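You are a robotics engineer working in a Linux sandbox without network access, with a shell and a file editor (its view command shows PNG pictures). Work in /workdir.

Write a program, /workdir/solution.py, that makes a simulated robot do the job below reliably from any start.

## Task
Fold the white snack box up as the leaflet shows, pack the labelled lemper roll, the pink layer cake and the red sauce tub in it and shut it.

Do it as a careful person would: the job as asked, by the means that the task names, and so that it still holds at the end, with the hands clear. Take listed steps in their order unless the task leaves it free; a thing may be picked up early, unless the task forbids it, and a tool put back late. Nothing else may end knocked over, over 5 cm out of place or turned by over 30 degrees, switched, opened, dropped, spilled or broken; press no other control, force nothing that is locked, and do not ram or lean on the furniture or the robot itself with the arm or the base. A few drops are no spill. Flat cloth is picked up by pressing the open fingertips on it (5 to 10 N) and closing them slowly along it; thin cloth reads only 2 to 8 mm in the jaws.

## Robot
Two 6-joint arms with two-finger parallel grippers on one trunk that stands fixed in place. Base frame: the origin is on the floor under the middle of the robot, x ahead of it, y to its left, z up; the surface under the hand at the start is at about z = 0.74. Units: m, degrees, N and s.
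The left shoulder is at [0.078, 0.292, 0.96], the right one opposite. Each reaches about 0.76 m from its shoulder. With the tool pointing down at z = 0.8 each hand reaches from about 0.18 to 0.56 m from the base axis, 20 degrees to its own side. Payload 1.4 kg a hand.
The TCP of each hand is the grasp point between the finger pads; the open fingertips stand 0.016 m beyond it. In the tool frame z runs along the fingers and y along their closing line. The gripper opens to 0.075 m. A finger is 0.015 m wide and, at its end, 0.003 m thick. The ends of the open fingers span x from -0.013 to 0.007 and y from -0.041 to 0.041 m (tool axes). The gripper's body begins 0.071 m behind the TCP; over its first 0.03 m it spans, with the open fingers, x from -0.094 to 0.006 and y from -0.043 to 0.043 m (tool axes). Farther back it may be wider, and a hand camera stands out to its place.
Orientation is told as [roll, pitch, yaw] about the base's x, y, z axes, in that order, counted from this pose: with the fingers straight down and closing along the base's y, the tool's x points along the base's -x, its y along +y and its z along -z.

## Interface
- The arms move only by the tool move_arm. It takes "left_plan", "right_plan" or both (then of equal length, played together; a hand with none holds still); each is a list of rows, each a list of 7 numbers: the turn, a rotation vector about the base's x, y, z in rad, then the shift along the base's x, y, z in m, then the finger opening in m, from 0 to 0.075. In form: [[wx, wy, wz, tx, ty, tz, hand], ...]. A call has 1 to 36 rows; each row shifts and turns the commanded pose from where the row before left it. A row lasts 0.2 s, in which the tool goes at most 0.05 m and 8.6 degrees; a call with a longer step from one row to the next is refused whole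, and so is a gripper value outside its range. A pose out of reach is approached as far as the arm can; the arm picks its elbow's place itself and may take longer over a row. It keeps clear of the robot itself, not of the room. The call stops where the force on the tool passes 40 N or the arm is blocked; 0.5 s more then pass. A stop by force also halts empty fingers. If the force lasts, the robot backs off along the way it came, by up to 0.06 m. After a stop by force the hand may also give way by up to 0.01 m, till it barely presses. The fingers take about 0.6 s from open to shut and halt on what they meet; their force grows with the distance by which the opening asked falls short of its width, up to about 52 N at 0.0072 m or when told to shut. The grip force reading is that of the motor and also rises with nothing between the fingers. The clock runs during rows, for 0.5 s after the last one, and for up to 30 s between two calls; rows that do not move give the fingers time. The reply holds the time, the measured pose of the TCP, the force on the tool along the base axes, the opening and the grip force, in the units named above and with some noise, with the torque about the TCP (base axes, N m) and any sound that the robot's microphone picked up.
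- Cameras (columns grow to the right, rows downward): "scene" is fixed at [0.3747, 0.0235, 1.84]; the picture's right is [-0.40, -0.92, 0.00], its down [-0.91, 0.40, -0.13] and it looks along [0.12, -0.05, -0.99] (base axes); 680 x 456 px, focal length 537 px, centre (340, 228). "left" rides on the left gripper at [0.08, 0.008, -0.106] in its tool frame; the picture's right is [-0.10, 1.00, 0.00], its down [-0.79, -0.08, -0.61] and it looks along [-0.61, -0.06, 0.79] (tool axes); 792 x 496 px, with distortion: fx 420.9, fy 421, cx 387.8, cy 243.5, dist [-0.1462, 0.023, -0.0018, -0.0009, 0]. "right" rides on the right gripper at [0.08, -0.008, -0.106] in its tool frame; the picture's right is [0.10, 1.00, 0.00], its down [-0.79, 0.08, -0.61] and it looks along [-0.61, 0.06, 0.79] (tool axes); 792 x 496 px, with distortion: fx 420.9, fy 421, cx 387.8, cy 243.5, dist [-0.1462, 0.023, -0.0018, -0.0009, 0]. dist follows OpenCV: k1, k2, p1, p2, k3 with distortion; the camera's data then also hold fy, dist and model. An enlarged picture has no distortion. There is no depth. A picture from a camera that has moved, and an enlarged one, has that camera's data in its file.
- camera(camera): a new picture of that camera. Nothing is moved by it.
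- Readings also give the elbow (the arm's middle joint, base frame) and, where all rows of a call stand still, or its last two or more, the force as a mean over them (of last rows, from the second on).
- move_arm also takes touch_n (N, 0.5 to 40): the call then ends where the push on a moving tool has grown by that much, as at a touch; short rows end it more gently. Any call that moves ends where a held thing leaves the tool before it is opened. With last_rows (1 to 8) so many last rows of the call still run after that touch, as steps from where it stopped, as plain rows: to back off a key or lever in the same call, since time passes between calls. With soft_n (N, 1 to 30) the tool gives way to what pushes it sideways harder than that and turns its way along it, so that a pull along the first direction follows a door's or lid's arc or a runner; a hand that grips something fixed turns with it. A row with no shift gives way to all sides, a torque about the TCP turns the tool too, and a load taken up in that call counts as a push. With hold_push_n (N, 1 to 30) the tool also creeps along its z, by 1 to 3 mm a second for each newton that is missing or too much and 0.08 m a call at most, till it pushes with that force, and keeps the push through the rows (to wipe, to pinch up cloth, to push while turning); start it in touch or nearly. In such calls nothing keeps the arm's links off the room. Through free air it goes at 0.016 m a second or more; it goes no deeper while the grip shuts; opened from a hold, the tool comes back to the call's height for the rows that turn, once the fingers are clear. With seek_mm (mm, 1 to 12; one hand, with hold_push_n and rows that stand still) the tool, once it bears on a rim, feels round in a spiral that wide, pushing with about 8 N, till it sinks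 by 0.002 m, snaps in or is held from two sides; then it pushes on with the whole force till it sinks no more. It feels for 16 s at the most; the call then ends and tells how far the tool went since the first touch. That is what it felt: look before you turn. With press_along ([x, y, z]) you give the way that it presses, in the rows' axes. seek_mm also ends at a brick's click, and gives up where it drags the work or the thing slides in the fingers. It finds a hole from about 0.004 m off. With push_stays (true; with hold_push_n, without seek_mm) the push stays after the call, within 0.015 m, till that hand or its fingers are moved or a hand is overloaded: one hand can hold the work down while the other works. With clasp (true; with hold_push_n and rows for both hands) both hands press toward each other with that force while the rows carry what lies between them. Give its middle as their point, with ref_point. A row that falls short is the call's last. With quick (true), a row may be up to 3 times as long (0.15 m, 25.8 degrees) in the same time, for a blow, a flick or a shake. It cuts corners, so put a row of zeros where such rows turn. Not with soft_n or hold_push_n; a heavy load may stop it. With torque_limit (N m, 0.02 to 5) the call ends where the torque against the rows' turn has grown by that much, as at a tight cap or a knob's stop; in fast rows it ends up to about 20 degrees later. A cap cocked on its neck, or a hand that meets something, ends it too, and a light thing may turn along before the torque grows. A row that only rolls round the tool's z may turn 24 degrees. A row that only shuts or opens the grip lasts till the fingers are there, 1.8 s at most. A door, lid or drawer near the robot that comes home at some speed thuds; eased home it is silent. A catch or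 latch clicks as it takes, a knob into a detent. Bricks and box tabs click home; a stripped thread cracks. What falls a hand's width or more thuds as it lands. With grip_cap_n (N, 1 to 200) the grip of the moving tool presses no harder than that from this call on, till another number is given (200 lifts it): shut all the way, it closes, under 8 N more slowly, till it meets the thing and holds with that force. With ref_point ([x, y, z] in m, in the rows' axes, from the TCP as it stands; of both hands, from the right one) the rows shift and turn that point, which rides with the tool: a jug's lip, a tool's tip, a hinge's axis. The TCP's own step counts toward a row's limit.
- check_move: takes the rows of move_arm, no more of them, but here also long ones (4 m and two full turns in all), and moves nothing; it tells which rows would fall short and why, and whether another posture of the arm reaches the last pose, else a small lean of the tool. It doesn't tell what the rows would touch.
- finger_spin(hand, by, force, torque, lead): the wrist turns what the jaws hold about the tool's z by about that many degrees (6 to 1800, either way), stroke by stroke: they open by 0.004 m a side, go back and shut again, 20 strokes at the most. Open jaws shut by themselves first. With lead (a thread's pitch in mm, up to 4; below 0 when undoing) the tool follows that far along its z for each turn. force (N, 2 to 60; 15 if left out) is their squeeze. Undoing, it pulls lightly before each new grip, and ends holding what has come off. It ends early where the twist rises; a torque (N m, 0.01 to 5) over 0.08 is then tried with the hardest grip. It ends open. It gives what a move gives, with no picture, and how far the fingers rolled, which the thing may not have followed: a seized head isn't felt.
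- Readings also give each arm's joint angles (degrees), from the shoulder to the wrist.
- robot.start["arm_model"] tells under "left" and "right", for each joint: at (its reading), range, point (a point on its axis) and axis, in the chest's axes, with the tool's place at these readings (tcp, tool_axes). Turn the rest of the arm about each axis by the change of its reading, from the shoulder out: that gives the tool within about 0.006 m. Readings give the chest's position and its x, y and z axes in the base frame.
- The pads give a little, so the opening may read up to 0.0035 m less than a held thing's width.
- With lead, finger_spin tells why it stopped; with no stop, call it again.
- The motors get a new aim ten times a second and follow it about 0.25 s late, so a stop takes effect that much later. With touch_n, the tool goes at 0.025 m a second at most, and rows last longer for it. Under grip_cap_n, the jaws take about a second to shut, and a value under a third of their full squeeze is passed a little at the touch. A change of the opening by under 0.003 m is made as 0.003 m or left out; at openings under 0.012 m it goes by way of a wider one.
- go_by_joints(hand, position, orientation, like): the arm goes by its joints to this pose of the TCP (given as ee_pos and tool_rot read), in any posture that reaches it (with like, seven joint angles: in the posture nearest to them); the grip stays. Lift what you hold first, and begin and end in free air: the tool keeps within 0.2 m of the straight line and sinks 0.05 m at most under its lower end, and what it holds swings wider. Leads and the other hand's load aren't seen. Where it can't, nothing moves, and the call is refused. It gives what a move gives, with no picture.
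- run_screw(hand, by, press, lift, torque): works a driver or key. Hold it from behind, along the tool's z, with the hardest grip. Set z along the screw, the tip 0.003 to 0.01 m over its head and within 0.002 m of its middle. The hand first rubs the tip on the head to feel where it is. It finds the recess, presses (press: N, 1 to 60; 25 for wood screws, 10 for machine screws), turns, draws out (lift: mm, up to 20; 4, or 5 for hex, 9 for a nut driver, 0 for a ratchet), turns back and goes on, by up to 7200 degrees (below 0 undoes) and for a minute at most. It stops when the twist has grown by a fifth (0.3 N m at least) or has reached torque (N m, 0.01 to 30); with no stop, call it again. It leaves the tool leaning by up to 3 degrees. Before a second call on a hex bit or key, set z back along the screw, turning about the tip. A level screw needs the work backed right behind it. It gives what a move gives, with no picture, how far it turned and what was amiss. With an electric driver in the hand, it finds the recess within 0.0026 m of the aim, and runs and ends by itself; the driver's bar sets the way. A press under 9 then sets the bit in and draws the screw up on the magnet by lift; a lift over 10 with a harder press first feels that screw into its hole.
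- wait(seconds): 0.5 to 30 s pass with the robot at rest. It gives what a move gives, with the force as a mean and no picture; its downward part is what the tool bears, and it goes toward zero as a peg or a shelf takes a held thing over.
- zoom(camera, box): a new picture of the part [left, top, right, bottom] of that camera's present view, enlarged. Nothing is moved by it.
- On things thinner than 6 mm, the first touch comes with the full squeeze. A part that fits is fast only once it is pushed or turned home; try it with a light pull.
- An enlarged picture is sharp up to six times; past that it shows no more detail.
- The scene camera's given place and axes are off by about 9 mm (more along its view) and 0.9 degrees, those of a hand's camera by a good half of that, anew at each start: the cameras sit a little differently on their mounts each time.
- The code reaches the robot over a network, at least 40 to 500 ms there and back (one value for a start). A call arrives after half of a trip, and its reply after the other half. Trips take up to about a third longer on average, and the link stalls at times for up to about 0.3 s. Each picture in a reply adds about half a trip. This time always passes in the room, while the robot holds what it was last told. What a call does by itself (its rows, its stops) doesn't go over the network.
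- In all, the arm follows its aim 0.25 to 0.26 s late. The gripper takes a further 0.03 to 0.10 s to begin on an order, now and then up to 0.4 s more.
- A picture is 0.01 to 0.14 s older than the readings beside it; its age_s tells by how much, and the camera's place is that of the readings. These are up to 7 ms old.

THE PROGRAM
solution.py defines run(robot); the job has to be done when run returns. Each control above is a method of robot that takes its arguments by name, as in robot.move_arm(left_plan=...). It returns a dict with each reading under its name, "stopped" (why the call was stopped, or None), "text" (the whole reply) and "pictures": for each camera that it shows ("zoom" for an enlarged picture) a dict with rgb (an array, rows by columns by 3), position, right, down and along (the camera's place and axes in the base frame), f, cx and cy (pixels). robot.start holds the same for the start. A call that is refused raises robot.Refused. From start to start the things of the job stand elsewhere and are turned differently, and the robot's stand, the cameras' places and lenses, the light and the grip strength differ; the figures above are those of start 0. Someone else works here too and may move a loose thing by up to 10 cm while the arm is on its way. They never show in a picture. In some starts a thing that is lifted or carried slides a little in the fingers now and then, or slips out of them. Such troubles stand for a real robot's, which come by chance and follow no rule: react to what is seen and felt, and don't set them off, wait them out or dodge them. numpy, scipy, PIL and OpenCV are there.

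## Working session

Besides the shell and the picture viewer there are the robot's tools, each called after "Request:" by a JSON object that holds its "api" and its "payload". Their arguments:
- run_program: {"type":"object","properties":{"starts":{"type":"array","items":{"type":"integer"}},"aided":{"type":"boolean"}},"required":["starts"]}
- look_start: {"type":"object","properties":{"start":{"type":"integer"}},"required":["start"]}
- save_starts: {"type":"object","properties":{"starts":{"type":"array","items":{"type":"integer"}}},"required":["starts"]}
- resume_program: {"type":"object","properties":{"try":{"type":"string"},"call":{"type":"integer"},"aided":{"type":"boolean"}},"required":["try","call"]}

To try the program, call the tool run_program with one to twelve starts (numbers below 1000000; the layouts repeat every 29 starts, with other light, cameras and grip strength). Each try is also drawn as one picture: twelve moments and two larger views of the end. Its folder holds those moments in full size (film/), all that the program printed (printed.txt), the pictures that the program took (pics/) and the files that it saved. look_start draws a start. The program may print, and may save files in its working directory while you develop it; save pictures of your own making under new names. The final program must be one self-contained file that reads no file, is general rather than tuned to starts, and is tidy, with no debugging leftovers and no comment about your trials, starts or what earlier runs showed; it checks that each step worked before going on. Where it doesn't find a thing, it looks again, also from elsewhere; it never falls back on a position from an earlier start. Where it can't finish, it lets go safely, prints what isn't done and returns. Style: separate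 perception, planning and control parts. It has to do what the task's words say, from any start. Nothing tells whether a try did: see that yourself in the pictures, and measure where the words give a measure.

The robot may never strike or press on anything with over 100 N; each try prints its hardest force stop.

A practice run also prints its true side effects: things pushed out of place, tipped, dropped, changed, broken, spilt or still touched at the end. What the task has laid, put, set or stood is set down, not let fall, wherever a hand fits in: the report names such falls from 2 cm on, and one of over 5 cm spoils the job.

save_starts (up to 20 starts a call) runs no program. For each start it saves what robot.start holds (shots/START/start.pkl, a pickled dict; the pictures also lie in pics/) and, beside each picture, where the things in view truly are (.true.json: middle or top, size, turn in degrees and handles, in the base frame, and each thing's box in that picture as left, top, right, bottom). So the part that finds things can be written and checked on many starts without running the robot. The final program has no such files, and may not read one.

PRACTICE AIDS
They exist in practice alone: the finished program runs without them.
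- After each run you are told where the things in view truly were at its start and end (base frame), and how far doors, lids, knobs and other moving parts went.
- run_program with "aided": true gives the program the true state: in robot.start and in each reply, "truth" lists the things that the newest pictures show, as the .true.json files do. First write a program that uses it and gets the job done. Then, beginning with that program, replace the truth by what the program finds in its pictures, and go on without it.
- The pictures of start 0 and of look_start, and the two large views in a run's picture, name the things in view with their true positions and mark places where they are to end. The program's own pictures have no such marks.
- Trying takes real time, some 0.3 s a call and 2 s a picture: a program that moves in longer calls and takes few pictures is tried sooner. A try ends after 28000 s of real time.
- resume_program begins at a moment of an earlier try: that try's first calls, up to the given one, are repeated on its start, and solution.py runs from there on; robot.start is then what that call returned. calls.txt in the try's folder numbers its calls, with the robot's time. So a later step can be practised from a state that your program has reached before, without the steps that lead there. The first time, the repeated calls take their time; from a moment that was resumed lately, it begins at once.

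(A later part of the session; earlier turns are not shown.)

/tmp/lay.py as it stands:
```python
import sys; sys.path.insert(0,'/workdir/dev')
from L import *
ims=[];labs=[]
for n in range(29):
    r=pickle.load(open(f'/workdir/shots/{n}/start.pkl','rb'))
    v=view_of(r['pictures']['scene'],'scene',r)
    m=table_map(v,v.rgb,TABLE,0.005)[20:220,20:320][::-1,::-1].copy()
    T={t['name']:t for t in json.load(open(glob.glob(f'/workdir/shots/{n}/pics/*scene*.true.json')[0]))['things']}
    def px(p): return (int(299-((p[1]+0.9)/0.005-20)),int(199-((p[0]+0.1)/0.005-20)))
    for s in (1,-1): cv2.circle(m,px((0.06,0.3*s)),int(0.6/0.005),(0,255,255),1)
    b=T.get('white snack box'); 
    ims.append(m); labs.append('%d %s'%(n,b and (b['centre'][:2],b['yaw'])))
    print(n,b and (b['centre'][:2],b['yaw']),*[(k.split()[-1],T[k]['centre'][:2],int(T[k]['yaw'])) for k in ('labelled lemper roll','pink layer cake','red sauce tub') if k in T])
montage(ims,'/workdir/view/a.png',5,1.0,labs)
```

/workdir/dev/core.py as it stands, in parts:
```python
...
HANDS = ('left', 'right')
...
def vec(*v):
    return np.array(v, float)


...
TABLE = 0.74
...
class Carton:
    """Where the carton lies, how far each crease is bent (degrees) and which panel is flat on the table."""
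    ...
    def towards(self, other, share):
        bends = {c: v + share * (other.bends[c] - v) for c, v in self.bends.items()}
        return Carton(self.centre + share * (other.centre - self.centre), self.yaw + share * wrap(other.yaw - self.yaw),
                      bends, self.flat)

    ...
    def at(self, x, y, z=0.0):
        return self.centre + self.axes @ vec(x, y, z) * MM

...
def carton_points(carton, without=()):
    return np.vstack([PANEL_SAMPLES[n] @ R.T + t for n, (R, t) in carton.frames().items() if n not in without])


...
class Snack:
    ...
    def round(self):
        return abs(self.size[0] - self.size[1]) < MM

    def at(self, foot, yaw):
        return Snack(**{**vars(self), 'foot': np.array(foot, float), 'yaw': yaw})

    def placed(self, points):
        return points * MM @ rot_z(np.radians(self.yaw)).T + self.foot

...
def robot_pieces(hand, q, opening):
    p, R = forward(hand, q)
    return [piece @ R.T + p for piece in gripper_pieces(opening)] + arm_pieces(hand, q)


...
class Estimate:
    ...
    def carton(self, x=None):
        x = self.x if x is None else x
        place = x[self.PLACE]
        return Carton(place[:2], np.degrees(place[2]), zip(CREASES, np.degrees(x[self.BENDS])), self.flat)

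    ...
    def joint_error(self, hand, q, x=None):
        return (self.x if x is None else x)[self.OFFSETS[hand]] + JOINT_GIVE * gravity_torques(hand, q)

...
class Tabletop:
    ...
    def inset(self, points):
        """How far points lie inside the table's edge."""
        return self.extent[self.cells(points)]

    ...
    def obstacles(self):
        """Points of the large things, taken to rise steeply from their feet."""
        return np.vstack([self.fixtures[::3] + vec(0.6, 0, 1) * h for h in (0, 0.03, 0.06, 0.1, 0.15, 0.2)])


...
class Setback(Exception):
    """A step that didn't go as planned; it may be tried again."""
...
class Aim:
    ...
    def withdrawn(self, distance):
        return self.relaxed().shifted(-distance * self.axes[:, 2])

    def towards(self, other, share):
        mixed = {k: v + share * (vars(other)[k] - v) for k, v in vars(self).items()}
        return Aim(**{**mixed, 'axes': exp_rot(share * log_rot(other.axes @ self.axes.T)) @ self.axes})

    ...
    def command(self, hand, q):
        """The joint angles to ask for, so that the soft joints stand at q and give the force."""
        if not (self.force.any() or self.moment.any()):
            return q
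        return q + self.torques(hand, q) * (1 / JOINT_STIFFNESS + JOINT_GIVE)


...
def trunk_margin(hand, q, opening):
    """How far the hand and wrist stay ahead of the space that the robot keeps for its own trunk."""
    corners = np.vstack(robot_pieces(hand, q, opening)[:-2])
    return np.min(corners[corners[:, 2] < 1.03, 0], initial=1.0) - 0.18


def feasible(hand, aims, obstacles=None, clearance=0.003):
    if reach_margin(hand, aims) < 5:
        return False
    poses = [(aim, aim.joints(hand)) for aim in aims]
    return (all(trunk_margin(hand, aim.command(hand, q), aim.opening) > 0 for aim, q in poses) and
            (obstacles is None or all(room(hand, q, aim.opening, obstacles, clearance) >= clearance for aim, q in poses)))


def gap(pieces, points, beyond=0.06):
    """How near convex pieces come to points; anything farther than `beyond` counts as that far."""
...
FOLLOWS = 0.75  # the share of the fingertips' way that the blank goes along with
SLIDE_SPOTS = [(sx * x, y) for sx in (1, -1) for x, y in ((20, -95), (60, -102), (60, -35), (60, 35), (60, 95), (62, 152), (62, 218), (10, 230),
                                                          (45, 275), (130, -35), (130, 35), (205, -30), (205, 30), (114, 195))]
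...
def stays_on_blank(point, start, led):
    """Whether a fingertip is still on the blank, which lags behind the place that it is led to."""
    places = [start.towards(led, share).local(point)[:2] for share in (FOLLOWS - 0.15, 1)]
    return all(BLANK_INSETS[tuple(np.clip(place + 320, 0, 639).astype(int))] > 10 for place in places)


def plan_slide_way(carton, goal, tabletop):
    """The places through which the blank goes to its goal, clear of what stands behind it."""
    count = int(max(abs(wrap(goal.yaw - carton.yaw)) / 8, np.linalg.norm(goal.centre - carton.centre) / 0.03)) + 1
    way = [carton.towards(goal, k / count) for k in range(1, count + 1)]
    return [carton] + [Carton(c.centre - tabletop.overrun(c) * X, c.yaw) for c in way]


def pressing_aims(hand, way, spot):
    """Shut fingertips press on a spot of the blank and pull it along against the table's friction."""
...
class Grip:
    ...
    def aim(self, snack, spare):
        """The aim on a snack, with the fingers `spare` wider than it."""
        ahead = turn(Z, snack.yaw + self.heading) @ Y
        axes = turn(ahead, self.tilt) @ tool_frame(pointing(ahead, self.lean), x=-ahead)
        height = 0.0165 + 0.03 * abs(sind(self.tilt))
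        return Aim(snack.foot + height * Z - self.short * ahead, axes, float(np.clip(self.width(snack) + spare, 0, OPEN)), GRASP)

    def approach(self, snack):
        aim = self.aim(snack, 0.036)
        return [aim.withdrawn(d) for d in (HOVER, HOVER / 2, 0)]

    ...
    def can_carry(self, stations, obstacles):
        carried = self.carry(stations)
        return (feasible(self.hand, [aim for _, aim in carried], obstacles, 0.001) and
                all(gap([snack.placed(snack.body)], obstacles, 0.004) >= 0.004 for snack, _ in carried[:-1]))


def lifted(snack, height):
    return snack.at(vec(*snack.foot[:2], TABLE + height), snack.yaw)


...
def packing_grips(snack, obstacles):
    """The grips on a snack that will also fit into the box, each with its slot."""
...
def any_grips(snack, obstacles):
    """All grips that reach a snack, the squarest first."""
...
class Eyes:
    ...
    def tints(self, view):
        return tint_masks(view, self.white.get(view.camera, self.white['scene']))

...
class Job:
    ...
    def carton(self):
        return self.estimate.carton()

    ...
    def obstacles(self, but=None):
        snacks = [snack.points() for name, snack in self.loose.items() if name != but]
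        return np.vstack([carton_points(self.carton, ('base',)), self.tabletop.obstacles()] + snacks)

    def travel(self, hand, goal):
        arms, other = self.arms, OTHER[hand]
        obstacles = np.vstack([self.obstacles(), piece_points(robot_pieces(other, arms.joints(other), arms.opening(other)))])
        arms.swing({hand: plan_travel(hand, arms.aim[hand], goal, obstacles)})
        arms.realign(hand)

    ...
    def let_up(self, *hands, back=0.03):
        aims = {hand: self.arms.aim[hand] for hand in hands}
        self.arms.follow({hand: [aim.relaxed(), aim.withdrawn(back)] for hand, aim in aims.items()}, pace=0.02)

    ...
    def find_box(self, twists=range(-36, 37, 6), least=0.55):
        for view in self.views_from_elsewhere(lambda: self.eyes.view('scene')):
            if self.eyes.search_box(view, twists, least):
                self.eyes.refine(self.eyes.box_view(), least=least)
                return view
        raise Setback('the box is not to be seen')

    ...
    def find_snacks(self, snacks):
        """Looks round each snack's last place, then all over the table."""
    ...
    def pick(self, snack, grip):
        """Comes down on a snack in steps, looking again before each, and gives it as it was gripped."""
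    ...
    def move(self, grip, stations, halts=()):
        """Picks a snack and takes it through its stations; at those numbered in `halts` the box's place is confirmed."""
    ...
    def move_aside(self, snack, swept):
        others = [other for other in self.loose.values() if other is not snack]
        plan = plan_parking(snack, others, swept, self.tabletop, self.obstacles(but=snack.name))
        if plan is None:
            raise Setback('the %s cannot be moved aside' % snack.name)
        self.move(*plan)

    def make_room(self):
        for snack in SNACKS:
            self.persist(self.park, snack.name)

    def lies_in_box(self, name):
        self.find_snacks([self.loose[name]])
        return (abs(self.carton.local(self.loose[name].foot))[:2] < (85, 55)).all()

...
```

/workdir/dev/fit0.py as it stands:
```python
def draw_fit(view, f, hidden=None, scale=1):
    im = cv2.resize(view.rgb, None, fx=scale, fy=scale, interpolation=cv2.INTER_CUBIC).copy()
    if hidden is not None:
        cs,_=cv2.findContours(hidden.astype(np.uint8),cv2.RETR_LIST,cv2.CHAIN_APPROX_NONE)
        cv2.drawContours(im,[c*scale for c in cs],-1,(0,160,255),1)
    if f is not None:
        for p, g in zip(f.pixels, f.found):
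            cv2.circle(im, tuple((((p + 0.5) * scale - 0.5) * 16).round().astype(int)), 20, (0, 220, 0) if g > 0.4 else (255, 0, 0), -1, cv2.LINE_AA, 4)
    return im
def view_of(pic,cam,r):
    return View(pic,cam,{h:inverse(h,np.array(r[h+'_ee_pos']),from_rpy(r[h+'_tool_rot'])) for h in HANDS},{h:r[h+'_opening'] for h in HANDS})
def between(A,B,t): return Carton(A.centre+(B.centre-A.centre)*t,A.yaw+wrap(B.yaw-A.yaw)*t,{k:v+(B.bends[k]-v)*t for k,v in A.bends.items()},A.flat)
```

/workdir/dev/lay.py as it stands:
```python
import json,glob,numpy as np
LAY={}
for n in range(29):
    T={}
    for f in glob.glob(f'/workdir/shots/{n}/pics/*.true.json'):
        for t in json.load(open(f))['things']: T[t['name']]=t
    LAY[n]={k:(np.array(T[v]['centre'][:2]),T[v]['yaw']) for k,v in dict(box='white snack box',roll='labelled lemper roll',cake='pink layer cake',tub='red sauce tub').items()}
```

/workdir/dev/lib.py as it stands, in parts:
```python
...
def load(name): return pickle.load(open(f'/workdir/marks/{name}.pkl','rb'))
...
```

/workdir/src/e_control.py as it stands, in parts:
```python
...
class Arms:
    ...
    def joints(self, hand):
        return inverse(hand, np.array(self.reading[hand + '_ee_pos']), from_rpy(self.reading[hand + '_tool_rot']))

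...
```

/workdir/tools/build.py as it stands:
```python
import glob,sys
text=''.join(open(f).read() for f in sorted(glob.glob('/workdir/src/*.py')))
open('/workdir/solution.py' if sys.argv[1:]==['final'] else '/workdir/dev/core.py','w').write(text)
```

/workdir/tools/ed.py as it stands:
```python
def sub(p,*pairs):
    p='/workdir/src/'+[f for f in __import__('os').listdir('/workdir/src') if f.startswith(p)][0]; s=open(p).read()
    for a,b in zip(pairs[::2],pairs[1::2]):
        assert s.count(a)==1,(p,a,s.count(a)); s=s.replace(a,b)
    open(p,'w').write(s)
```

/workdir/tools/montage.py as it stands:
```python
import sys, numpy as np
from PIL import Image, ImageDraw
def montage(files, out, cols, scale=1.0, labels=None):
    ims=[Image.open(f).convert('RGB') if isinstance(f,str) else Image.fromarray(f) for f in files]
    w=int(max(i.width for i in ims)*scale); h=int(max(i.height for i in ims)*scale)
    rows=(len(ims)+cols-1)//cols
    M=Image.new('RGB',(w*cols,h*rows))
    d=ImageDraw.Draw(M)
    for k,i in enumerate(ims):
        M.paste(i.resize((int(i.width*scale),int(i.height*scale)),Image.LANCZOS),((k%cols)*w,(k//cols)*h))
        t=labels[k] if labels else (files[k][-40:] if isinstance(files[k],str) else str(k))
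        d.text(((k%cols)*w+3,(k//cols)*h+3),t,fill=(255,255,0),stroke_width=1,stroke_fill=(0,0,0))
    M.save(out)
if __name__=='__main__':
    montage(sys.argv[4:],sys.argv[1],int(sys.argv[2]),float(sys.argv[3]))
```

View /workdir/runs/093_start111/film.png

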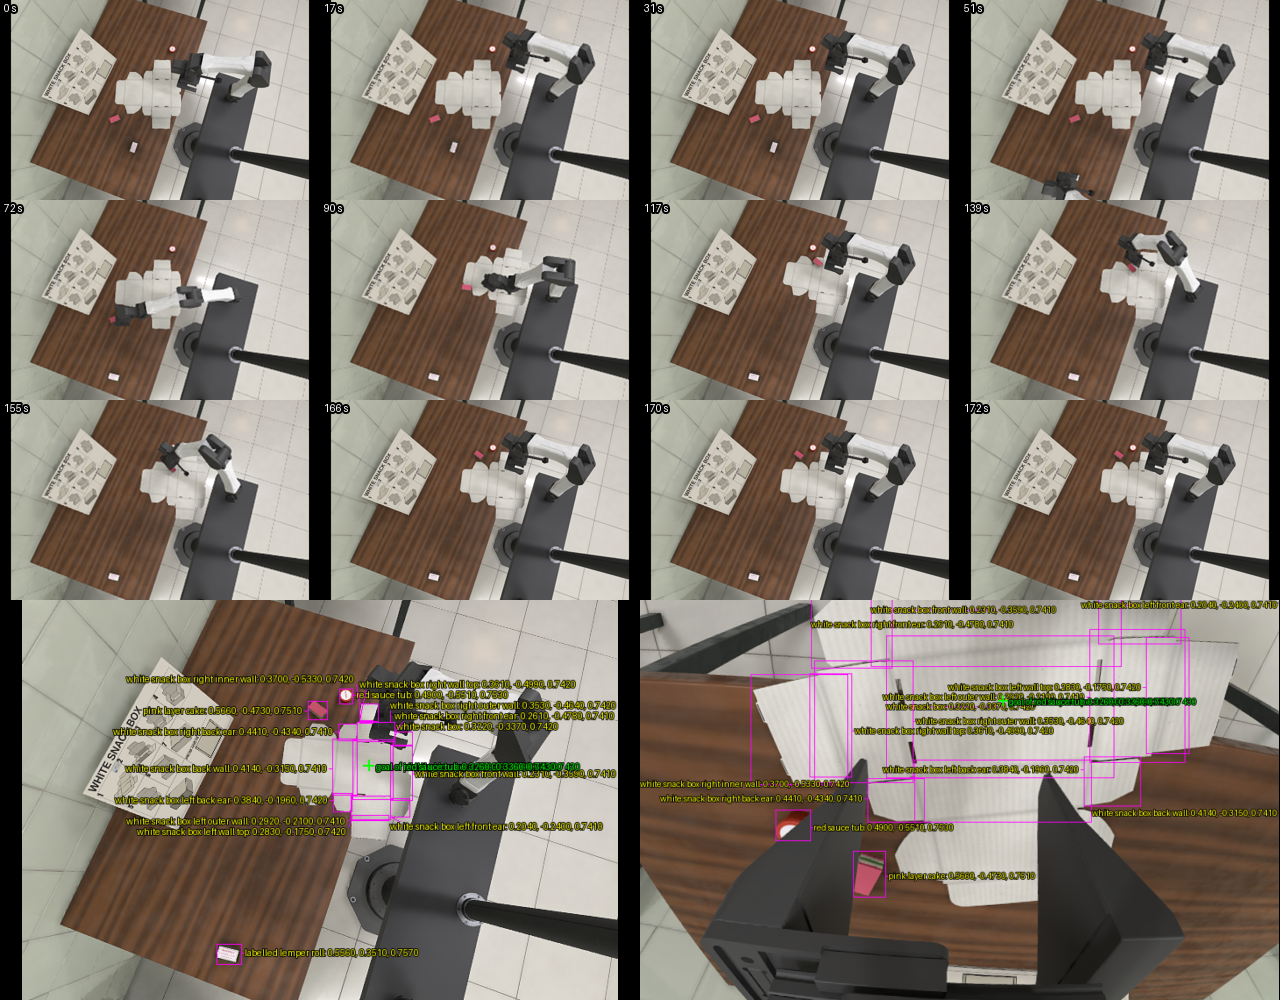

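```bash
cd /workdir; cat dev/L.py | head -30; cat > /tmp/t63.py <<'E'
import sys; sys.path.insert(0,'/workdir/dev')
import pickle
from R import *
m=pickle.load(open('/workdir/runs/093_start63/11.pkl','rb')); J=m['J']
s=J.loose['layer cake']; s=s.at(vec(.241,.220,TABLE),-146)
obs=J.obstacles(but='layer cake')
for g,slot in packing_grips(s,obs):
    print(g.hand,g.heading,g.lean,slot)
    for a in g.approach(s):
        q=a.joints(g.hand); qc=q-J.estimate.joint_error(g.hand,q)
        print('  ',np.round(np.degrees(q)),round(trunk_margin(g.hand,q,a.opening),4),round(trunk_margin(g.hand,qc,a.opening),4),[np.round(p[p[:,0].argmin()],3) for p in robot_pieces(g.hand,qc,a.opening)[-4:-1]])
E
python3 /tmp/t63.py; grep -n "cake" runs/093_start65/log.txt | cut -c1-200 | head -20;  grep -n "cake" runs/093_start90/log.txt | cut -c1-200
```

```text
"""offline: everything in src plus helpers"""
import glob,json,pickle,sys,time,subprocess
from PIL import Image
subprocess.run([sys.executable,'/workdir/tools/build.py'])
from core import *
exec(open('/workdir/dev/fit0.py').read())
sys.path.insert(0,'/workdir/tools')
from montage import montage
np.set_printoptions(precision=3,suppress=True,linewidth=200)
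def load_pic(f):
    p=json.load(open(f.replace('.png','.json'))); p['rgb']=np.array(Image.open(f).convert('RGB')); return p
def sketch(carton,aims,looks=((0,0,-1),(1,0,0),(0,1,0)),centre=None,scale=700,size=(440,400),extra=()):
    """orthographic views; looks are in the carton's frame"""
    ims=[]; c=carton.at(0,0,90) if centre is None else centre
    shapes=[(np.column_stack([PANELS[n].hull,np.full(len(PANELS[n].hull),1.5)])*MM@R.T+t,(235,225,180)) for n,(R,t) in carton.frames().items()]
    for h,a in aims.items():
        if a.joints(h) is not None: shapes+=[(p,(120,160,255) if h=='left' else (255,140,120)) for p in robot_pieces(h,a.joints(h),a.opening)]
    shapes+=[(p,(100,220,100)) for p in extra]
    for d in looks:
        d=carton.axes@unit(d); r=carton.axes[:,0] if abs(d[2])>0.95 else unit(np.cross(d,Z)); dn=np.cross(d,r); im=np.full((size[1],size[0],3),255,np.uint8)
        for pts,col in sorted(shapes,key=lambda s:-(s[0].mean(0)@d)):
            hull=cv2.convexHull((np.column_stack([(pts-c)@r,(pts-c)@dn])*scale+np.array(size)/2).round().astype(np.int32))
            o=im.copy(); cv2.fillConvexPoly(o,hull,col); im=cv2.addWeighted(o,0.55,im,0.45,0); cv2.polylines(im,[hull],True,(40,40,40),1,cv2.LINE_AA)
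        ims.append(im)
    return ims
def pcs(h,a,cmd=False):
    q=a.joints(h)
    if q is None: return None
    if cmd: q=q+a.torques(h,q)*(1/JOINT_STIFFNESS+JOINT_GIVE)
    return robot_pieces(h,q,a.opening)
right 180 35 (-1, 8, 8)
   [ 61.  53.  67.  42.  59. -58.] 0.0236 0.0178 [array([0.2, 0.1, 1. ]), array([0.2, 0.1, 1. ]), array([ 0.1, -0.1,  1.1])]
   [ 63.  57.  65.  38.  60. -56.] 0.0132 0.0072 [array([0.2, 0.1, 0.9]), array([0.2, 0.1, 1. ]), array([ 0.1, -0.1,  1.1])]
   [ 65.  62.  62.  35.  61. -54.] 0.0027 -0.0035 [array([0.2, 0.2, 0.9]), array([0.2, 0.1, 1. ]), array([ 0.1, -0.1,  1.1])]
2:[1s 0.84 w152][2s 0.87 w366][3l 0.85 w363][4l 0.85 w305][5l 0.84 w306][6r 0.85 w269][7r 0.85 w253][8r 0.82 w235]#23 snacks [0.74, 0.77, 0.55] roll at [441 279] err(-7,-3,-3) z0 tilt0 cake at [597 16
11:#37 snacks [0.85] roll at [374 284] err(-10,-0,1) z0 tilt0 cake at [597 166] err(-9,-3,-1) z0 tilt0 open [74.8, 75.1]
13:#41 seen 0.75 cake at [597 166] err(-9,2,0) z0 tilt0 open [68.7, 75.1]
14:#43 gripped cake at [597 166] err(-9,3,0) z0 tilt0 open [30.2, 75.1]
16:#44 trouble cake at [599 220] err(-11,-51,-32) z0 tilt0 open [0.0, 75.1]
20:#49 snacks [0.81] cake at [599 220] err(-9,-3,-1) z0 tilt0 open [75.1, 75.1]
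22:#53 seen 0.63 cake at [599 220] err(-11,5,-0) z0 tilt0 open [65.8, 75.1]
23:#55 gripped cake at [598 220] err(-11,6,-1) z0 tilt0 open [30.2, 75.1]
24:#57 set down cake at [604 330] err(-17,-104,-77) z0 tilt0 open [30.2, 75.1]
25:#60 snacks [0.65] cake at [605 330] err(-17,2,0) z0 tilt0  tub at [ 382 -372] err(-7,0,0) z0 tilt0 open [75.1, 75.1]
34:#92 snacks [0.8] cake at [605 330] err(-9,-5,0) z0 tilt0 open [75.1, 75.1]
110:== 12 pack the layer cake
112:#250 snacks [0.8] cake at [605 330] err(-12,-3,-1) z0 tilt0 open [75.1, 75.1]
114:#254 seen 0.66 cake at [605 330] err(-15,-2,-1) z0 tilt0 open [65.8, 75.1]
115:#256 gripped cake at [605 330] err(-16,-2,2) z0 tilt0 open [29.9, 75.1]
116:[58s 0.77 w209][59s 0.81 w138]#262 set down cake at [458   4] err(131,324,-6) z3 tilt0 open [29.9, 75.1]
118:#266 snacks [0.87] cake at [457   5] err(-10,0,0) z3 tilt0 open [75.1, 75.1]
126:[62s 0.76 w173][63s 0.82 w120]#280 set down  tub at [455 -43] err(-79,-336,0) z3 tilt1 roll at [451  53] err(-5,-2,-5) z3 tilt0 cake at [459   5] err(-12,0,-1) z3 tilt0 open [75.1, 45.8]
128:#284 snacks [0.68]  tub at [456 -43] err(-9,-0,0) z3 tilt0 roll at [452  54] err(-6,-3,-5) z3 tilt0 cake at [461   8] err(-14,-3,-1) z3 tilt0 open [75.1, 74.8]
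2:[1s 0.78 w135][2s 0.85 w357][3l 0.86 w308][4l 0.82 w253][5l 0.86 w197][6r 0.86 w287][7r 0.86 w225][8r 0.86 w229]#26 snacks [0.87, 0.83, 0.92] roll at [460 319] err(-6,-8,2) z0 tilt0 cake at [229 192
11:#40 snacks [0.82] roll at [369 319] err(-5,-3,1) z0 tilt0 cake at [229 192] err(-8,-4,0) z0 tilt0 open [74.9, 74.9]
13:#44 seen 0.55 cake at [229 192] err(-20,5,-1) z0 tilt0 open [74.9, 68.0]
18:#49 snacks [0.82] cake at [229 192] err(-7,-4,2) z0 tilt0 open [74.9, 74.9]
20:#53 seen 0.55 cake at [229 192] err(-19,4,2) z0 tilt0 open [74.9, 68.0]
21:#55 gripped cake at [230 193] err(-22,3,-1) z0 tilt0 open [74.9, 29.5]
22:#57 set down cake at [289 263] err(-81,-67,28) z0 tilt0 open [74.9, 29.5]
23:#65 snacks [0.92] cake at [284 258] err(-16,10,2) z0 tilt0  tub at [ 331 -390] err(-14,-13,0) z0 tilt0 open [74.9, 74.5]
32:#96 snacks [0.87] cake at [284 258] err(-6,-7,-1) z0 tilt0 open [74.9, 74.9]
110:== 12 pack the layer cake
112:#242 snacks [0.86] cake at [284 258] err(-8,-8,-2) z0 tilt0 open [74.9, 74.5]
113:#244 seen 0.51 cake at [226 209] err(50,41,-0) z0 tilt0 open [68.0, 74.5]
115:#244 setback: the layer cake is not where it was box d(-8,13,1) | 
116:Trying again, for the layer cake is not where it was.
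118:#248 snacks [0.91] cake at [226 209] err(-10,-6,-2) z0 tilt0 open [74.9, 74.5]
121:#250 setback: the layer cake is not where it was r(-192,-183,78)F(-1,-1,-2)o68 box d(-8,13,1) | 
122:Trying again, for the layer cake is not where it was.
124:#254 snacks [0.91] cake at [226 209] err(-9,-6,-3) z0 tilt0 open [74.9, 74.9]
126:#258 seen 0.82 cake at [226 209] err(-9,-5,-5) z0 tilt0 open [65.9, 74.9]
127:#260 gripped cake at [222 209] err(-5,-5,-26) z0 tilt0 open [29.9, 74.9]
128:#262 set down cake at [357 210] err(-140,-6,26) z0 tilt1 open [29.9, 74.9]
130:#263 setback: the layer cake could not be packed from where it was l(-251,-85,75)F(-2,-0,2)o39 box d(-8,13,1) | 
131:Trying again, for the layer cake could not be packed from where it was.
133:#267 snacks [0.9] cake at [357 211] err(-10,-9,2) z0 tilt0 open [74.9, 74.9]
135:#271 seen 0.70 cake at [357 211] err(-9,-6,-2) z0 tilt0 open [68.0, 74.9]
136:#273 gripped cake at [356 211] err(-8,-6,-1) z0 tilt0 open [29.5, 74.9]
137:[61s 0.79 w285][62s 0.84 w161]#279 set down cake at [456   1] err(-108,204,53) z3 tilt0 open [29.5, 74.9]
139:#283 snacks [0.89] cake at [456   1] err(-12,-8,-1) z3 tilt0 open [74.5, 74.9]
147:[65s 0.79 w244][66s 0.82 w152]#302 set down  tub at [452 -51] err(-140,-357,0) z3 tilt1 roll at [454  48] err(-14,-4,-1) z3 tilt0 cake at [459   0] err(-15,-7,-3) z3 tilt0 open [74.5, 45.0]
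149:#306 snacks [0.66]  tub at [454 -51] err(-13,-8,0) z3 tilt0 roll at [455  48] err(-15,-4,-2) z3 tilt0 cake at [460   0] err(-16,-7,-3) z3 tilt0 open [74.5, 74.9]
```

```bash
cd /workdir; ls runs/093_start111/pics | head -50 | tr '\n' ' '; echo; ls runs/093_start90/pics | sed -n '100,190p' | grep png | tr '\n' ' '; grep -n "def find_snack" -A75 src/c_vision.py; grep -n "def tint_masks" -A22 src/c_vision.py
```

```text
000_left.json 000_left.png 000_right.json 000_right.png 000_scene.json 000_scene.png 002_scene.json 002_scene.png 003_zoom.json 003_zoom.png 006_left.json 006_left.png 009_left.json 009_left.png 011_left.json 011_left.png 016_right.json 016_right.png 019_right.json 019_right.png 021_right.json 021_right.png 024_left.json 024_left.png 025_right.json 025_right.png 026_zoom.json 026_zoom.png 027_zoom.json 027_zoom.png 028_zoom.json 028_zoom.png 029_left.json 029_left.png 030_right.json 030_right.png 031_scene.json 031_scene.png 032_zoom.json 032_zoom.png 033_zoom.json 033_zoom.png 035_left.json 035_left.png 038_left.json 038_left.png 047_zoom.json 047_zoom.png 050_right.json 050_right.png 
119_zoom.png 120_zoom.png 121_zoom.png 122_left.png 123_right.png 126_left.png 128_left.png 130_left.png 133_left.png 135_left.png 139_right.png 141_right.png 143_right.png 145_right.png 148_right.png 150_zoom.png 151_zoom.png 153_zoom.png 157_left.png 164_left.png 180_zoom.png 181_zoom.png 182_zoom.png 185_zoom.png 189_zoom.png 194_zoom.png 195_zoom.png 199_left.png 205_zoom.png 210_zoom.png 211_zoom.png 215_right.png 216_zoom.png 220_zoom.png 221_zoom.png 227_zoom.png 240_zoom.png 247_zoom.png 261_zoom.png 262_zoom.png 264_left.png 266_left.png 271_zoom.png 273_zoom.png 278_zoom.png 279_zoom.png 496:def find_snack(view, tints, hidden, card, snack, tabletop, in_place):
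497-    """The snack where a view shows it, and how well it fits; `card` masks the carton, whose white is no label.
498-    Looked for only `in_place`, it may have its colour washed out by a highlight."""
499-    own, pale = tints[snack.colour] & ~hidden, tints['pale'] & ~card | tints['lilac']
500-    if snack.face_colour == 'pale':
501-        faint = own | tints['red'] | tints['pale'] & card
502-        gains = [1.0 * own + 0.1 * pale - tints['wood'], 1.0 * pale + 0.5 * faint - 0.5 * tints['wood']]
503-    else:
504-        own = own | pale & in_place
505-        gains = [0.4 * ~(tints['wood'] | tints['pale'] & card) - 0.3 * tints['wood'], 1.2 * own + 0.3 * tints[snack.colour] - 0.5]
506-    gains, best = [g * ~hidden for g in gains], (None, 0.0)
507-    for foot in [snack.foot] if in_place else snack_seeds(view, own, snack, tabletop):
508-        found, score = fit_snack(view, gains, snack.at(foot, 0))
509-        inside = view.cover([found.placed(found.body)])
510-        if own[inside].sum() > inside.sum() * (0.06 if snack.colour == 'green' else 0.22) and score > best[1]:
511-            best = (found, score)
512-    return best
398:def tint_masks(view, white):
399-    """Sorts the pixels by their red and blue against their green, with the card's colour as white."""
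400-    rgb = (cv2.GaussianBlur(view.rgb.astype(np.float32), (0, 0), 0.8) + 4) / white
401-    ratios = np.log(rgb[..., ::2] / rgb[..., 1:2])
402-    nearest = np.argmin([np.min([((ratios - tint) ** 2).sum(2) for tint in shades], 0) for shades in TINTS.values()], 0)
403-    return {name: nearest == i for i, name in enumerate(TINTS)}
404-
405-
406-class Tabletop:
407-    """The table as far as it has been seen: its extent, its bare places and the large things on it."""
408-
409-    def __init__(self):
410-        self.bare = self.covered = self.extent = np.zeros(MAP_POINTS.shape[:2], bool)
411-        self.fixtures = np.zeros((0, 3))
412-
413-    def add(self, view, tints, hidden):
414-        near = np.linalg.norm(MAP_POINTS - view.place, axis=2) < (9 if view.camera == 'scene' else 0.55)
415-        wood = cv2.morphologyEx(tints['wood'].astype(np.uint8), cv2.MORPH_OPEN, round_kernel(2)) > 0
416-        self.bare = self.bare | (table_map(view, wood & ~hidden) > 0.5) & near
417-        self.covered = self.covered | (table_map(view, ~wood & ~hidden) > 0.5) & near
418-
419-    def conclude(self, carton):
420-        blank = np.zeros(self.bare.shape, np.uint8)
```

```bash
cd /workdir; ls runs/093_start111/pics | grep -E "right.png" | tr '\n' ' '; ls runs/093_start90/pics | grep -E "(left|right).png" | tr '\n' ' ' | cut -c1-1500; grep -n "camera" runs/093_start90/calls.txt | sed -n '1,200p' | awk -F: '{print $2}' | cut -c1-60 | grep -E "^ *(4[0-9]|5[0-9]|24[0-9]|25[0-9]) "; sed -n '/^def snack_seeds/,/^def find_snack/p' src/c_vision.py; grep -n "^TINTS" -A6 src/c_vision.py
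```

```text
000_right.png 016_right.png 019_right.png 021_right.png 025_right.png 030_right.png 050_right.png 052_right.png 058_right.png 061_right.png 076_right.png 078_right.png 108_right.png 110_right.png 000_left.png 000_right.png 007_left.png 009_left.png 012_left.png 017_right.png 019_right.png 022_right.png 024_left.png 025_right.png 030_left.png 031_right.png 036_left.png 039_left.png 051_right.png 053_right.png 063_right.png 065_right.png 079_left.png 080_right.png 122_left.png 123_right.png 126_left.png 128_left.png 130_left.png 133_left.png 135_left.png 139_right.png 141_right.png 143_right.png 145_right.png 148_right.png 157_left.png 164_left.png 199_left.png 215_right.png 264_left.png 266_left.png 284_left.png 290_right.png 297_left.png 299_left.png 311_left.png 313_left.png 332_left.png 333_right.png 335_right.png 337_right.png 373_right.png 384_left.png 387_left.png 405_left.png 
42 72.9 s camera
44 75.3 s camera
51 92.2 s camera
53 94.8 s camera
244 558.9 s camera
250 574.1 s camera
256 588.6 s camera
258 591.2 s camera
def snack_seeds(view, own, snack, tabletop):
    """The places of the largest patches of a snack's colour that are not too large for it."""
    count, labels, _, centres = cv2.connectedComponentsWithStats(cv2.dilate(own.astype(np.uint8), round_kernel(4)))
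    seeds = []
    for i in range(1, count):
        foot = view.on_level(centres[i], TABLE + snack.size[2] / 2)[0] - Z * snack.size[2] / 2
        area = (own & (labels == i)).sum() * (np.linalg.norm(foot - view.place) / view.focal[0]) ** 2
        if tabletop.inset(foot) > 0 and 0.04 < area / snack.size[:2].prod() < 2.5:
            seeds.append((area, *foot))
    return [foot for _, *foot in sorted(seeds)[-4:]]


def find_snack(view, tints, hidden, card, snack, tabletop, in_place):
388:TINTS = {'pale': [(0.0, 0.0)], 'wood': [(0.29, -0.22)], 'pink': [(0.72, 0.25), (0.32, 0.15)], 'red': [(0.68, -0.17)],
389-         'green': [(-0.05, -0.4)], 'lilac': [(0.11, 0.11)]}
390-
391-
392-def card_colour(view, hidden, carton):
393-    pixels, depth = view.project(carton_points(carton))
394-    columns, rows = pixels[view.inside(pixels) & (depth > 0)].round().astype(int).T
```

```bash
cd /workdir; rm -f view/a.png; python3 tools/montage.py view/a.png 2 0.7 runs/093_start111/pics/050_right.png runs/093_start111/pics/052_right.png runs/093_start90/pics/053_right.png runs/093_start90/pics/290_right.png; sed -n '/^def fit_snack/,/^def snack_seeds/p' src/c_vision.py; sed -n 118,122p runs/093_start90/log.txt | cut -c1-200
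```

```text
def fit_snack(view, gains, snack):
    """Shifts and turns a snack till its face and its body cover the most gain; gives it and its mean gain."""
    def gain(pose):
        moved = snack.at((*pose[:2], snack.foot[2]), pose[2])
        outlines = [view.project(moved.placed(part))[0] for part in (snack.body, snack.face)]
        corner = np.maximum(outlines[0].min(0).astype(int), 0)
        window = np.s_[corner[1]:max(int(outlines[0][:, 1].max()) + 2, 0), corner[0]:max(int(outlines[0][:, 0].max()) + 2, 0)]
        parts = np.zeros(gains[0][window].shape, np.uint8)
        if not parts.size:
            return -1.0
        for i, outline in enumerate(outlines):
            cv2.fillConvexPoly(parts, cv2.convexHull(((outline - corner) * 16).round().astype(np.int32)), i + 1, shift=4)
        area = max(cv2.contourArea(cv2.convexHull(outlines[0].astype(np.float32))), (parts > 0).sum())
        return sum(g[window][parts == i + 1].sum() for i, g in enumerate(gains)) / area

    moves = [sign * step for step in np.diag([1.0, 1.0, 1500.0])[:2 if snack.round else 3] for sign in (1, -1)]
    starts = [vec(*snack.foot[:2], yaw) for yaw in ([0] if snack.round else range(0, 180, 45))]
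    results = []
    for pose in starts:
        best = gain(pose)
        for step in (0.012, 0.006, 0.003, 0.0015, 0.0007):
            for _ in range(8):
                score, trial = max(((gain(pose + move * step), pose + move * step) for move in moves), key=lambda pair: pair[0])
                if score <= best:
                    break
                best, pose = score, trial
        results.append((best, *pose))
    score, x, y, yaw = max(results)
    return snack.at((x, y, snack.foot[2]), yaw), score


def snack_seeds(view, own, snack, tabletop):
#248 snacks [0.91] cake at [226 209] err(-10,-6,-2) z0 tilt0 open [74.9, 74.5]
#250 seen 0.65 open [74.9, 67.7]
!! pick:2002 < move:2041 < move_aside:2067 < pack:2084 < <lambda>:2386
#250 setback: the layer cake is not where it was r(-192,-183,78)F(-1,-1,-2)o68 box d(-8,13,1) | 
Trying again, for the layer cake is not where it was.
```

View /workdir/view/a.png

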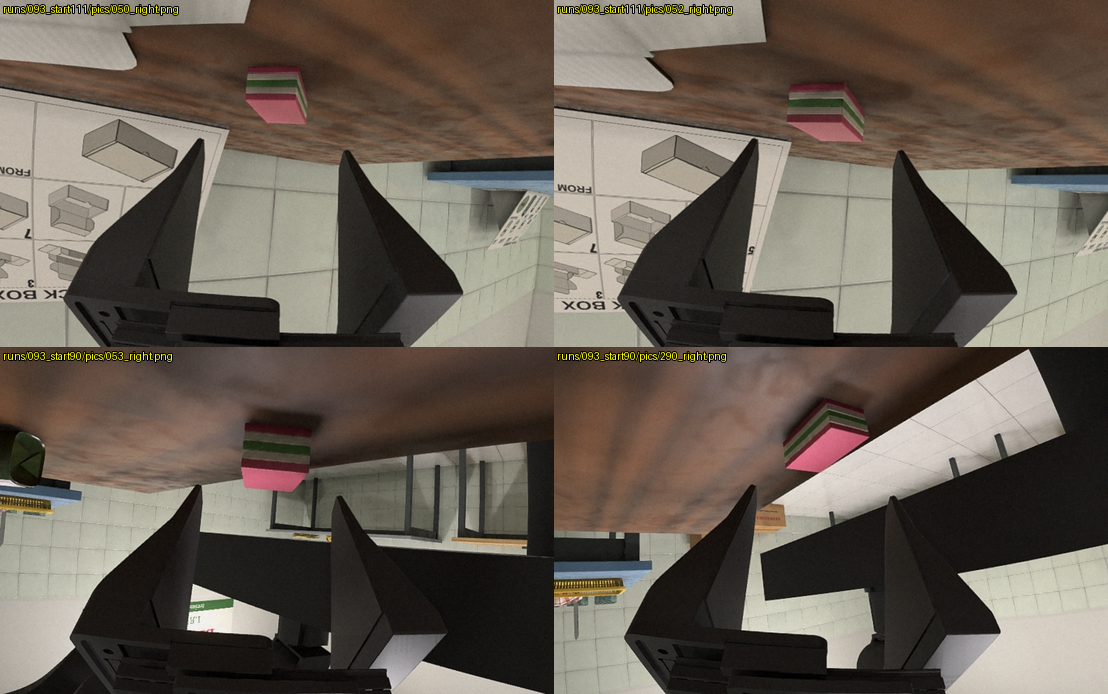

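```bash
cd /workdir; cat tools/plans.py; python3 - <<'E'
import sys; sys.path.insert(0,'tools')
from ed import sub
sub('c',"gains = [0.4 * ~(tints['wood'] | tints['pale'] & card) - 0.3 * tints['wood'], 1.2 * own + 0.3 * tints[snack.colour] - 0.5]",
"""layers = tints[snack.colour] | tints['green']
        gains = [0.4 * ~(tints['wood'] | tints['pale'] & card) + 0.25 * layers - 0.3 * tints['wood'],
                 1.2 * own + 0.3 * tints[snack.colour] - 0.5]""")
sub('d',"aim.command(hand, q), aim.opening) > 0 for aim","aim.command(hand, q), aim.opening) > 0.015 for aim",
'''    """Both hands' aims for the longest stroke along the way; they must be far apart to turn the blank."""
    options = {hand: [] for hand in HANDS}
    for hand in HANDS:
        for spot in SLIDE_SPOTS:
            aims = pressing_aims(hand, way, spot)
            good = [tabletop.inset(a.point) > 0.02 and stays_on_blank(a.point, way[0], led) and feasible(hand, [a, a.withdrawn(0.03)])
                    for a, led in zip(aims, way)]
            options[hand].append(aims[:(good + [False]).index(False)])
    pairs = []
    for left in options['left']:
        for right in options['right']:
''','''    """Both hands' aims for the longest stroke along the way; they must be far apart to turn the blank."""
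    options = {hand: [slide_stroke(hand, way, spot, tabletop) for spot in SLIDE_SPOTS] for hand in HANDS}
    pairs = []
    for left in options['left']:
        for right in options['right']:
''',
'''            return {'left': left, 'right': right}
    raise Setback('the hands cannot both get at the blank')
''','''            return {'left': left, 'right': right}
    return None


def plan_drag(way, tabletop):
    """One hand's aims for drawing the blank along a way without a turn, from as near to its middle as may be."""
    for spot in sorted(SLIDE_SPOTS, key=lambda spot: np.hypot(spot[0], spot[1] - 60)):
        hand, aims = max(((hand, slide_stroke(hand, way, spot, tabletop)) for hand in HANDS), key=lambda pair: len(pair[1]))
        if len(aims) > min(2, len(way) - 1):
            return {hand: aims[:6]}
    raise Setback('no hand can get at the blank')
''',
'''def plan_slide(way, tabletop):''','''def slide_stroke(hand, way, spot, tabletop):
    """The pressing aims, for as far along the way as the hand can keep to the spot."""
    aims = pressing_aims(hand, way, spot)
    good = [tabletop.inset(a.point) > 0.02 and stays_on_blank(a.point, way[0], led) and feasible(hand, [a, a.withdrawn(0.03)])
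            for a, led in zip(aims, way)]
    return aims[:(good + [False]).index(False)]


def plan_slide(way, tabletop):''',
'''def plan_packing(snack, carton, obstacles):
    """A grip and the snack's stations: low to the box, up, over its wall and down into the snack's slot."""
    for grip, (x, y, heading) in packing_grips(snack, obstacles):''','''def plan_packing(snack, carton, obstacles, skip=0):
    """A grip and the snack's stations: low to the box, up, over its wall and down into the snack's slot."""
    for grip, (x, y, heading) in islice(packing_grips(snack, obstacles), skip, None):''',
'''def plan_parking(snack, others, swept, tabletop, obstacles):''','''def lowest_way(grip, snack, parked, obstacles):
    """Stations from one place to another: just off the bare table, but well above anything that lies on it."""
    for height, clearance in ((0.012, 0.02), (0.03, 0.02), (0.045, 0.004)):
        stations = [snack, lifted(snack, height), lifted(parked, height), parked]
        passage = np.vstack([station.placed(station.body) for station in stations[1:3]])
        if gap([passage], obstacles) >= clearance and grip.can_carry(stations, obstacles):
            return stations
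    return None


def plan_parking(snack, others, swept, tabletop, obstacles, skip=0):''',
"for grip in islice(any_grips(snack, obstacles), 12):","grips = list(islice(any_grips(snack, obstacles), 12 + 2 * skip))\n    for grip in grips[2 * skip:] + grips[:2 * skip]:",
'''                        for height in (0.012, 0.045):
                            stations = [snack, lifted(snack, height), lifted(parked, height), parked]
                            if grip.can_carry(stations, obstacles):
                                return grip, stations
''','''                        stations = lowest_way(grip, snack, parked, obstacles)
                        if stations:
                            return grip, stations
''')
sub('g',"self.loose, self.packed, self.holding = {}, {}, set()","self.loose, self.packed, self.missed, self.holding = {}, {}, [], set()",
"def persist(self, step, *args, tries=4):","def persist(self, step, *args, tries=5):",
'''        stations = [self.pick(stations[0], grip)] + stations[1:]
        try:
''','''        self.missed.append(stations[0].foot)
        stations = [self.pick(stations[0], grip)] + stations[1:]
        self.missed.pop()
        try:
''',
'''    def park(self, name):
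        """Moves a snack that is in the way, or that could not be packed as it stands."""
        self.find_snacks([self.loose[name]])
''','''    def misses(self, snack):
        """How many picks have failed at the place where a snack stands; each rules out the grip that was tried."""
        return sum(np.linalg.norm(foot - snack.foot) < 0.02 for foot in self.missed)

    def park(self, name):
        """Moves a snack that is in the way, or that could not be packed as it stands."""
        self.find_box()
        self.find_snacks([self.loose[name]])
''',
'''        plan = plan_parking(snack, others, swept, self.tabletop, self.obstacles(but=snack.name))
        if plan is None:
            raise Setback('the %s cannot be moved aside' % snack.name)
        self.move(*plan)
''','''        plan = plan_parking(snack, others, swept, self.tabletop, self.obstacles(but=snack.name), self.misses(snack))
        if plan is None:
            raise Setback('the %s cannot be moved aside' % snack.name)
        self.move(*plan)
        parked = self.loose[snack.name]
        self.find_snacks([parked])
        if np.linalg.norm(self.loose[snack.name].foot - parked.foot) > 0.04:
            raise Setback('the %s is not where it was put' % snack.name)
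''',
'''        if not self.lies_in_box(name):
            plan = plan_packing(self.loose[name], self.carton, self.obstacles(but=name))
            if plan is None:
                self.move_aside(self.loose[name], carton_points(self.carton))
                raise Setback('the %s could not be packed from where it was' % name)
            self.move(*plan, halts=(3, 4))
''','''        if not self.lies_in_box(name):
            self.move(*self.way_into_box(name), halts=(3, 4))
''',
'''    def pack(self, name):''','''    def way_into_box(self, name):
        """The plan for packing a snack; one that allows none as it stands is first put where it does."""
        for _ in range(3):
            snack = self.loose[name]
            plan = plan_packing(snack, self.carton, self.obstacles(but=name), self.misses(snack))
            if plan:
                return plan
            self.move_aside(snack, carton_points(self.carton))
        raise Setback('there is no way to get the %s into the box' % name)

    def pack(self, name):''',
'''            way = plan_slide_way(carton, carton.towards(goal, 1 / FOLLOWS), self.tabletop)
            strokes = plan_slide(way, self.tabletop)
            for hand in HANDS:
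                self.travel(hand, strokes[hand][0].withdrawn(0.03))
''','''            way = plan_slide_way(carton, carton.towards(goal, 1 / FOLLOWS), self.tabletop)
            strokes = plan_slide(way, self.tabletop)
            if strokes is None:
                way = plan_slide_way(carton, Carton(way[-1].centre, carton.yaw), self.tabletop)
                strokes = plan_drag(way, self.tabletop)
            for hand, aims in strokes.items():
                self.travel(hand, aims[0].withdrawn(0.03))
''',
'''            self.let_up(*HANDS)
            end = carton.towards(way[len(strokes['left']) - 1], FOLLOWS)
''','''            self.let_up(*strokes)
            end = carton.towards(way[max(map(len, strokes.values())) - 1], FOLLOWS)
''',
'''        self.find_box()
        self.make_room()
        if not''','''        self.make_room()
        if not''')
E
python3 tools/build.py
```

```text
import sys; sys.path.insert(0,'/workdir/dev')
from L import *
from lay import LAY
ims=[]
def formed(C): 
    return C.bent({**{c:90 for c in CREASES if c not in('lid','flap',('wing',1),('wing',-1))},'front':88,'back':89})
for n in map(int,sys.argv[1:]) if sys.argv[1:] else range(29):
    r=pickle.load(open(f'/workdir/shots/{n}/start.pkl','rb')); E=Estimate(); t0=time.time()
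    v=view_of(r['pictures']['scene'],'scene',r); hid=E.robot_cover(v); C0,sc=find_carton(v,hid,Carton((0.45,0),LAY[n]['box'][1]),[0]); C=Carton(*LAY[n]['box']); v.place=v.place+C.centre-C0.centre
    p=v.project(carton_points(C))[0]; p=p[v.inside(p)].round().astype(int); p=p[~hid[p[:,1],p[:,0]]]; white=np.median(v.rgb[p[:,1],p[:,0]],0)+4
    t=tint_masks(v,white); T=Tabletop(); T.add(v,t,hid)
    pts=cv2.findNonZero(cv2.morphologyEx(T.bare.astype(np.uint8),cv2.MORPH_OPEN,round_kernel(4))); x,y,w,h=cv2.boundingRect(pts); R=np.zeros_like(T.bare); R[y:y+h,x:x+w]=1; T.bare=T.bare|(R&~T.covered); T.conclude(C)
    S=[s.at((*LAY[n][k][0],TABLE),LAY[n][k][1]) for k,s in zip(('roll','cake','tub'),SNACKS)]
    side=1 if cosd(C.yaw)<0 else -1; B=Bench(side,T.overrun(Bench(side,0).flat)); sw=swept_points(C,B,T); out='side %d back %.0f'%(side,450-B.flat.centre[0]*1e3)
    m=np.dstack([T.bare*90+(T.extent>0)*60,(T.extent>0)*100,T.covered*80]).astype(np.uint8); m[T.cells(sw)]=(200,200,120); m[T.cells(T.fixtures)]=255
    for i in range(3):
        others=S[:i]+S[i+1:]; obs=np.vstack([carton_points(C),T.obstacles()]+[o.points() for o in others]); m[T.cells(S[i].points())]=(255,0,0)
        if crowding(S[i].foot,sw,[])>0.008 or not next(packing_grips(S[i],obs),None):
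            P=plan_parking(S[i],others,sw,T,obs)
            if P: g=P[0]; S[i]=P[1][-1]; out+=' | %d:%s h%d l%d t%d z%.0f crowd%.0f'%(i,g.hand[0],g.heading,g.lean,g.tilt,(P[1][1].foot[2]-TABLE)*1e3,crowding(S[i].foot,sw,others)*1e3); m[T.cells(S[i].points())]=(0,255,0)
            else: out+=' | %d:NONE'%i
    t1=time.time(); out+=' | slide'
    for k in range(5):
        W=plan_slide_way(C,C.towards(B.flat,1/FOLLOWS),T)
        try: A=plan_slide(W,T)
        except Setback: out+=' FAIL'; break
        out+=' %d/%d'%(len(A['left']),len(W)); C=C.towards(W[len(A['left'])-1],FOLLOWS)
        if len(A['left'])==len(W): break
    t2=time.time(); F=formed(WORK_PLACE); out+=' | pack'
    for i in range(3):
        obs=np.vstack([carton_points(F,('base',)),T.obstacles()]+[o.points() for o in S[i+1:]]); P=plan_packing(S[i],F,obs)
        out+=' NONE' if not P else ' %s%d'%(P[0].hand[0],P[0].lean)+('' if P[1][2].foot[1]!=S[i].foot[1] else 'D')
        if P: S[i]=P[1][-1]
        elif sys.argv[1:]:
            print('  snack',i,S[i].foot,S[i].yaw,[(g.hand[0],round(g.heading),g.lean) for g,_ in packing_grips(S[i],obs)][:8])
            for g,(x,y,hd) in islice(packing_grips(S[i],obs),1):
                yaw=F.yaw+hd-g.heading; k=S[i]; b=k.at(F.at(-165*SIDE[g.hand],-25),yaw)
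                st=[k,lifted(k,0.048),lifted(b,0.048),lifted(b,0.08),k.at(F.at(x,y-20,80),yaw),k.at(F.at(x,y-8,40),yaw),k.at(F.at(x,y,3),yaw)]
                for c,a in g.carry(st): print('    ',F.local(c.foot).round(),round(reach_margin(g.hand,[a])),round(xmin(g.hand,a)),round(1e3*room(g.hand,a.joints(g.hand),a.opening,obs)),round(1e3*gap([c.placed(c.body)],obs)),nearest(g.hand,a,F,('base',)))
            for sl in SLOTS[S[i].name][:1]:
                a=Grip('left',0,*sl[3:]).approach(S[i])[-1]; print('   tip height',(np.vstack(gripper_pieces(a.opening))@a.axes.T+a.point-a.axes@a.offset)[:,2].min()-TABLE)
    print(n,out,'%.0f/%.0f/%.0fs'%(t1-t0,t2-t1,time.time()-t2),flush=True); ims.append(m[::-1,::-1][30:230,30:400].copy())
montage(ims,'/workdir/view/a.png',5,0.75)
```

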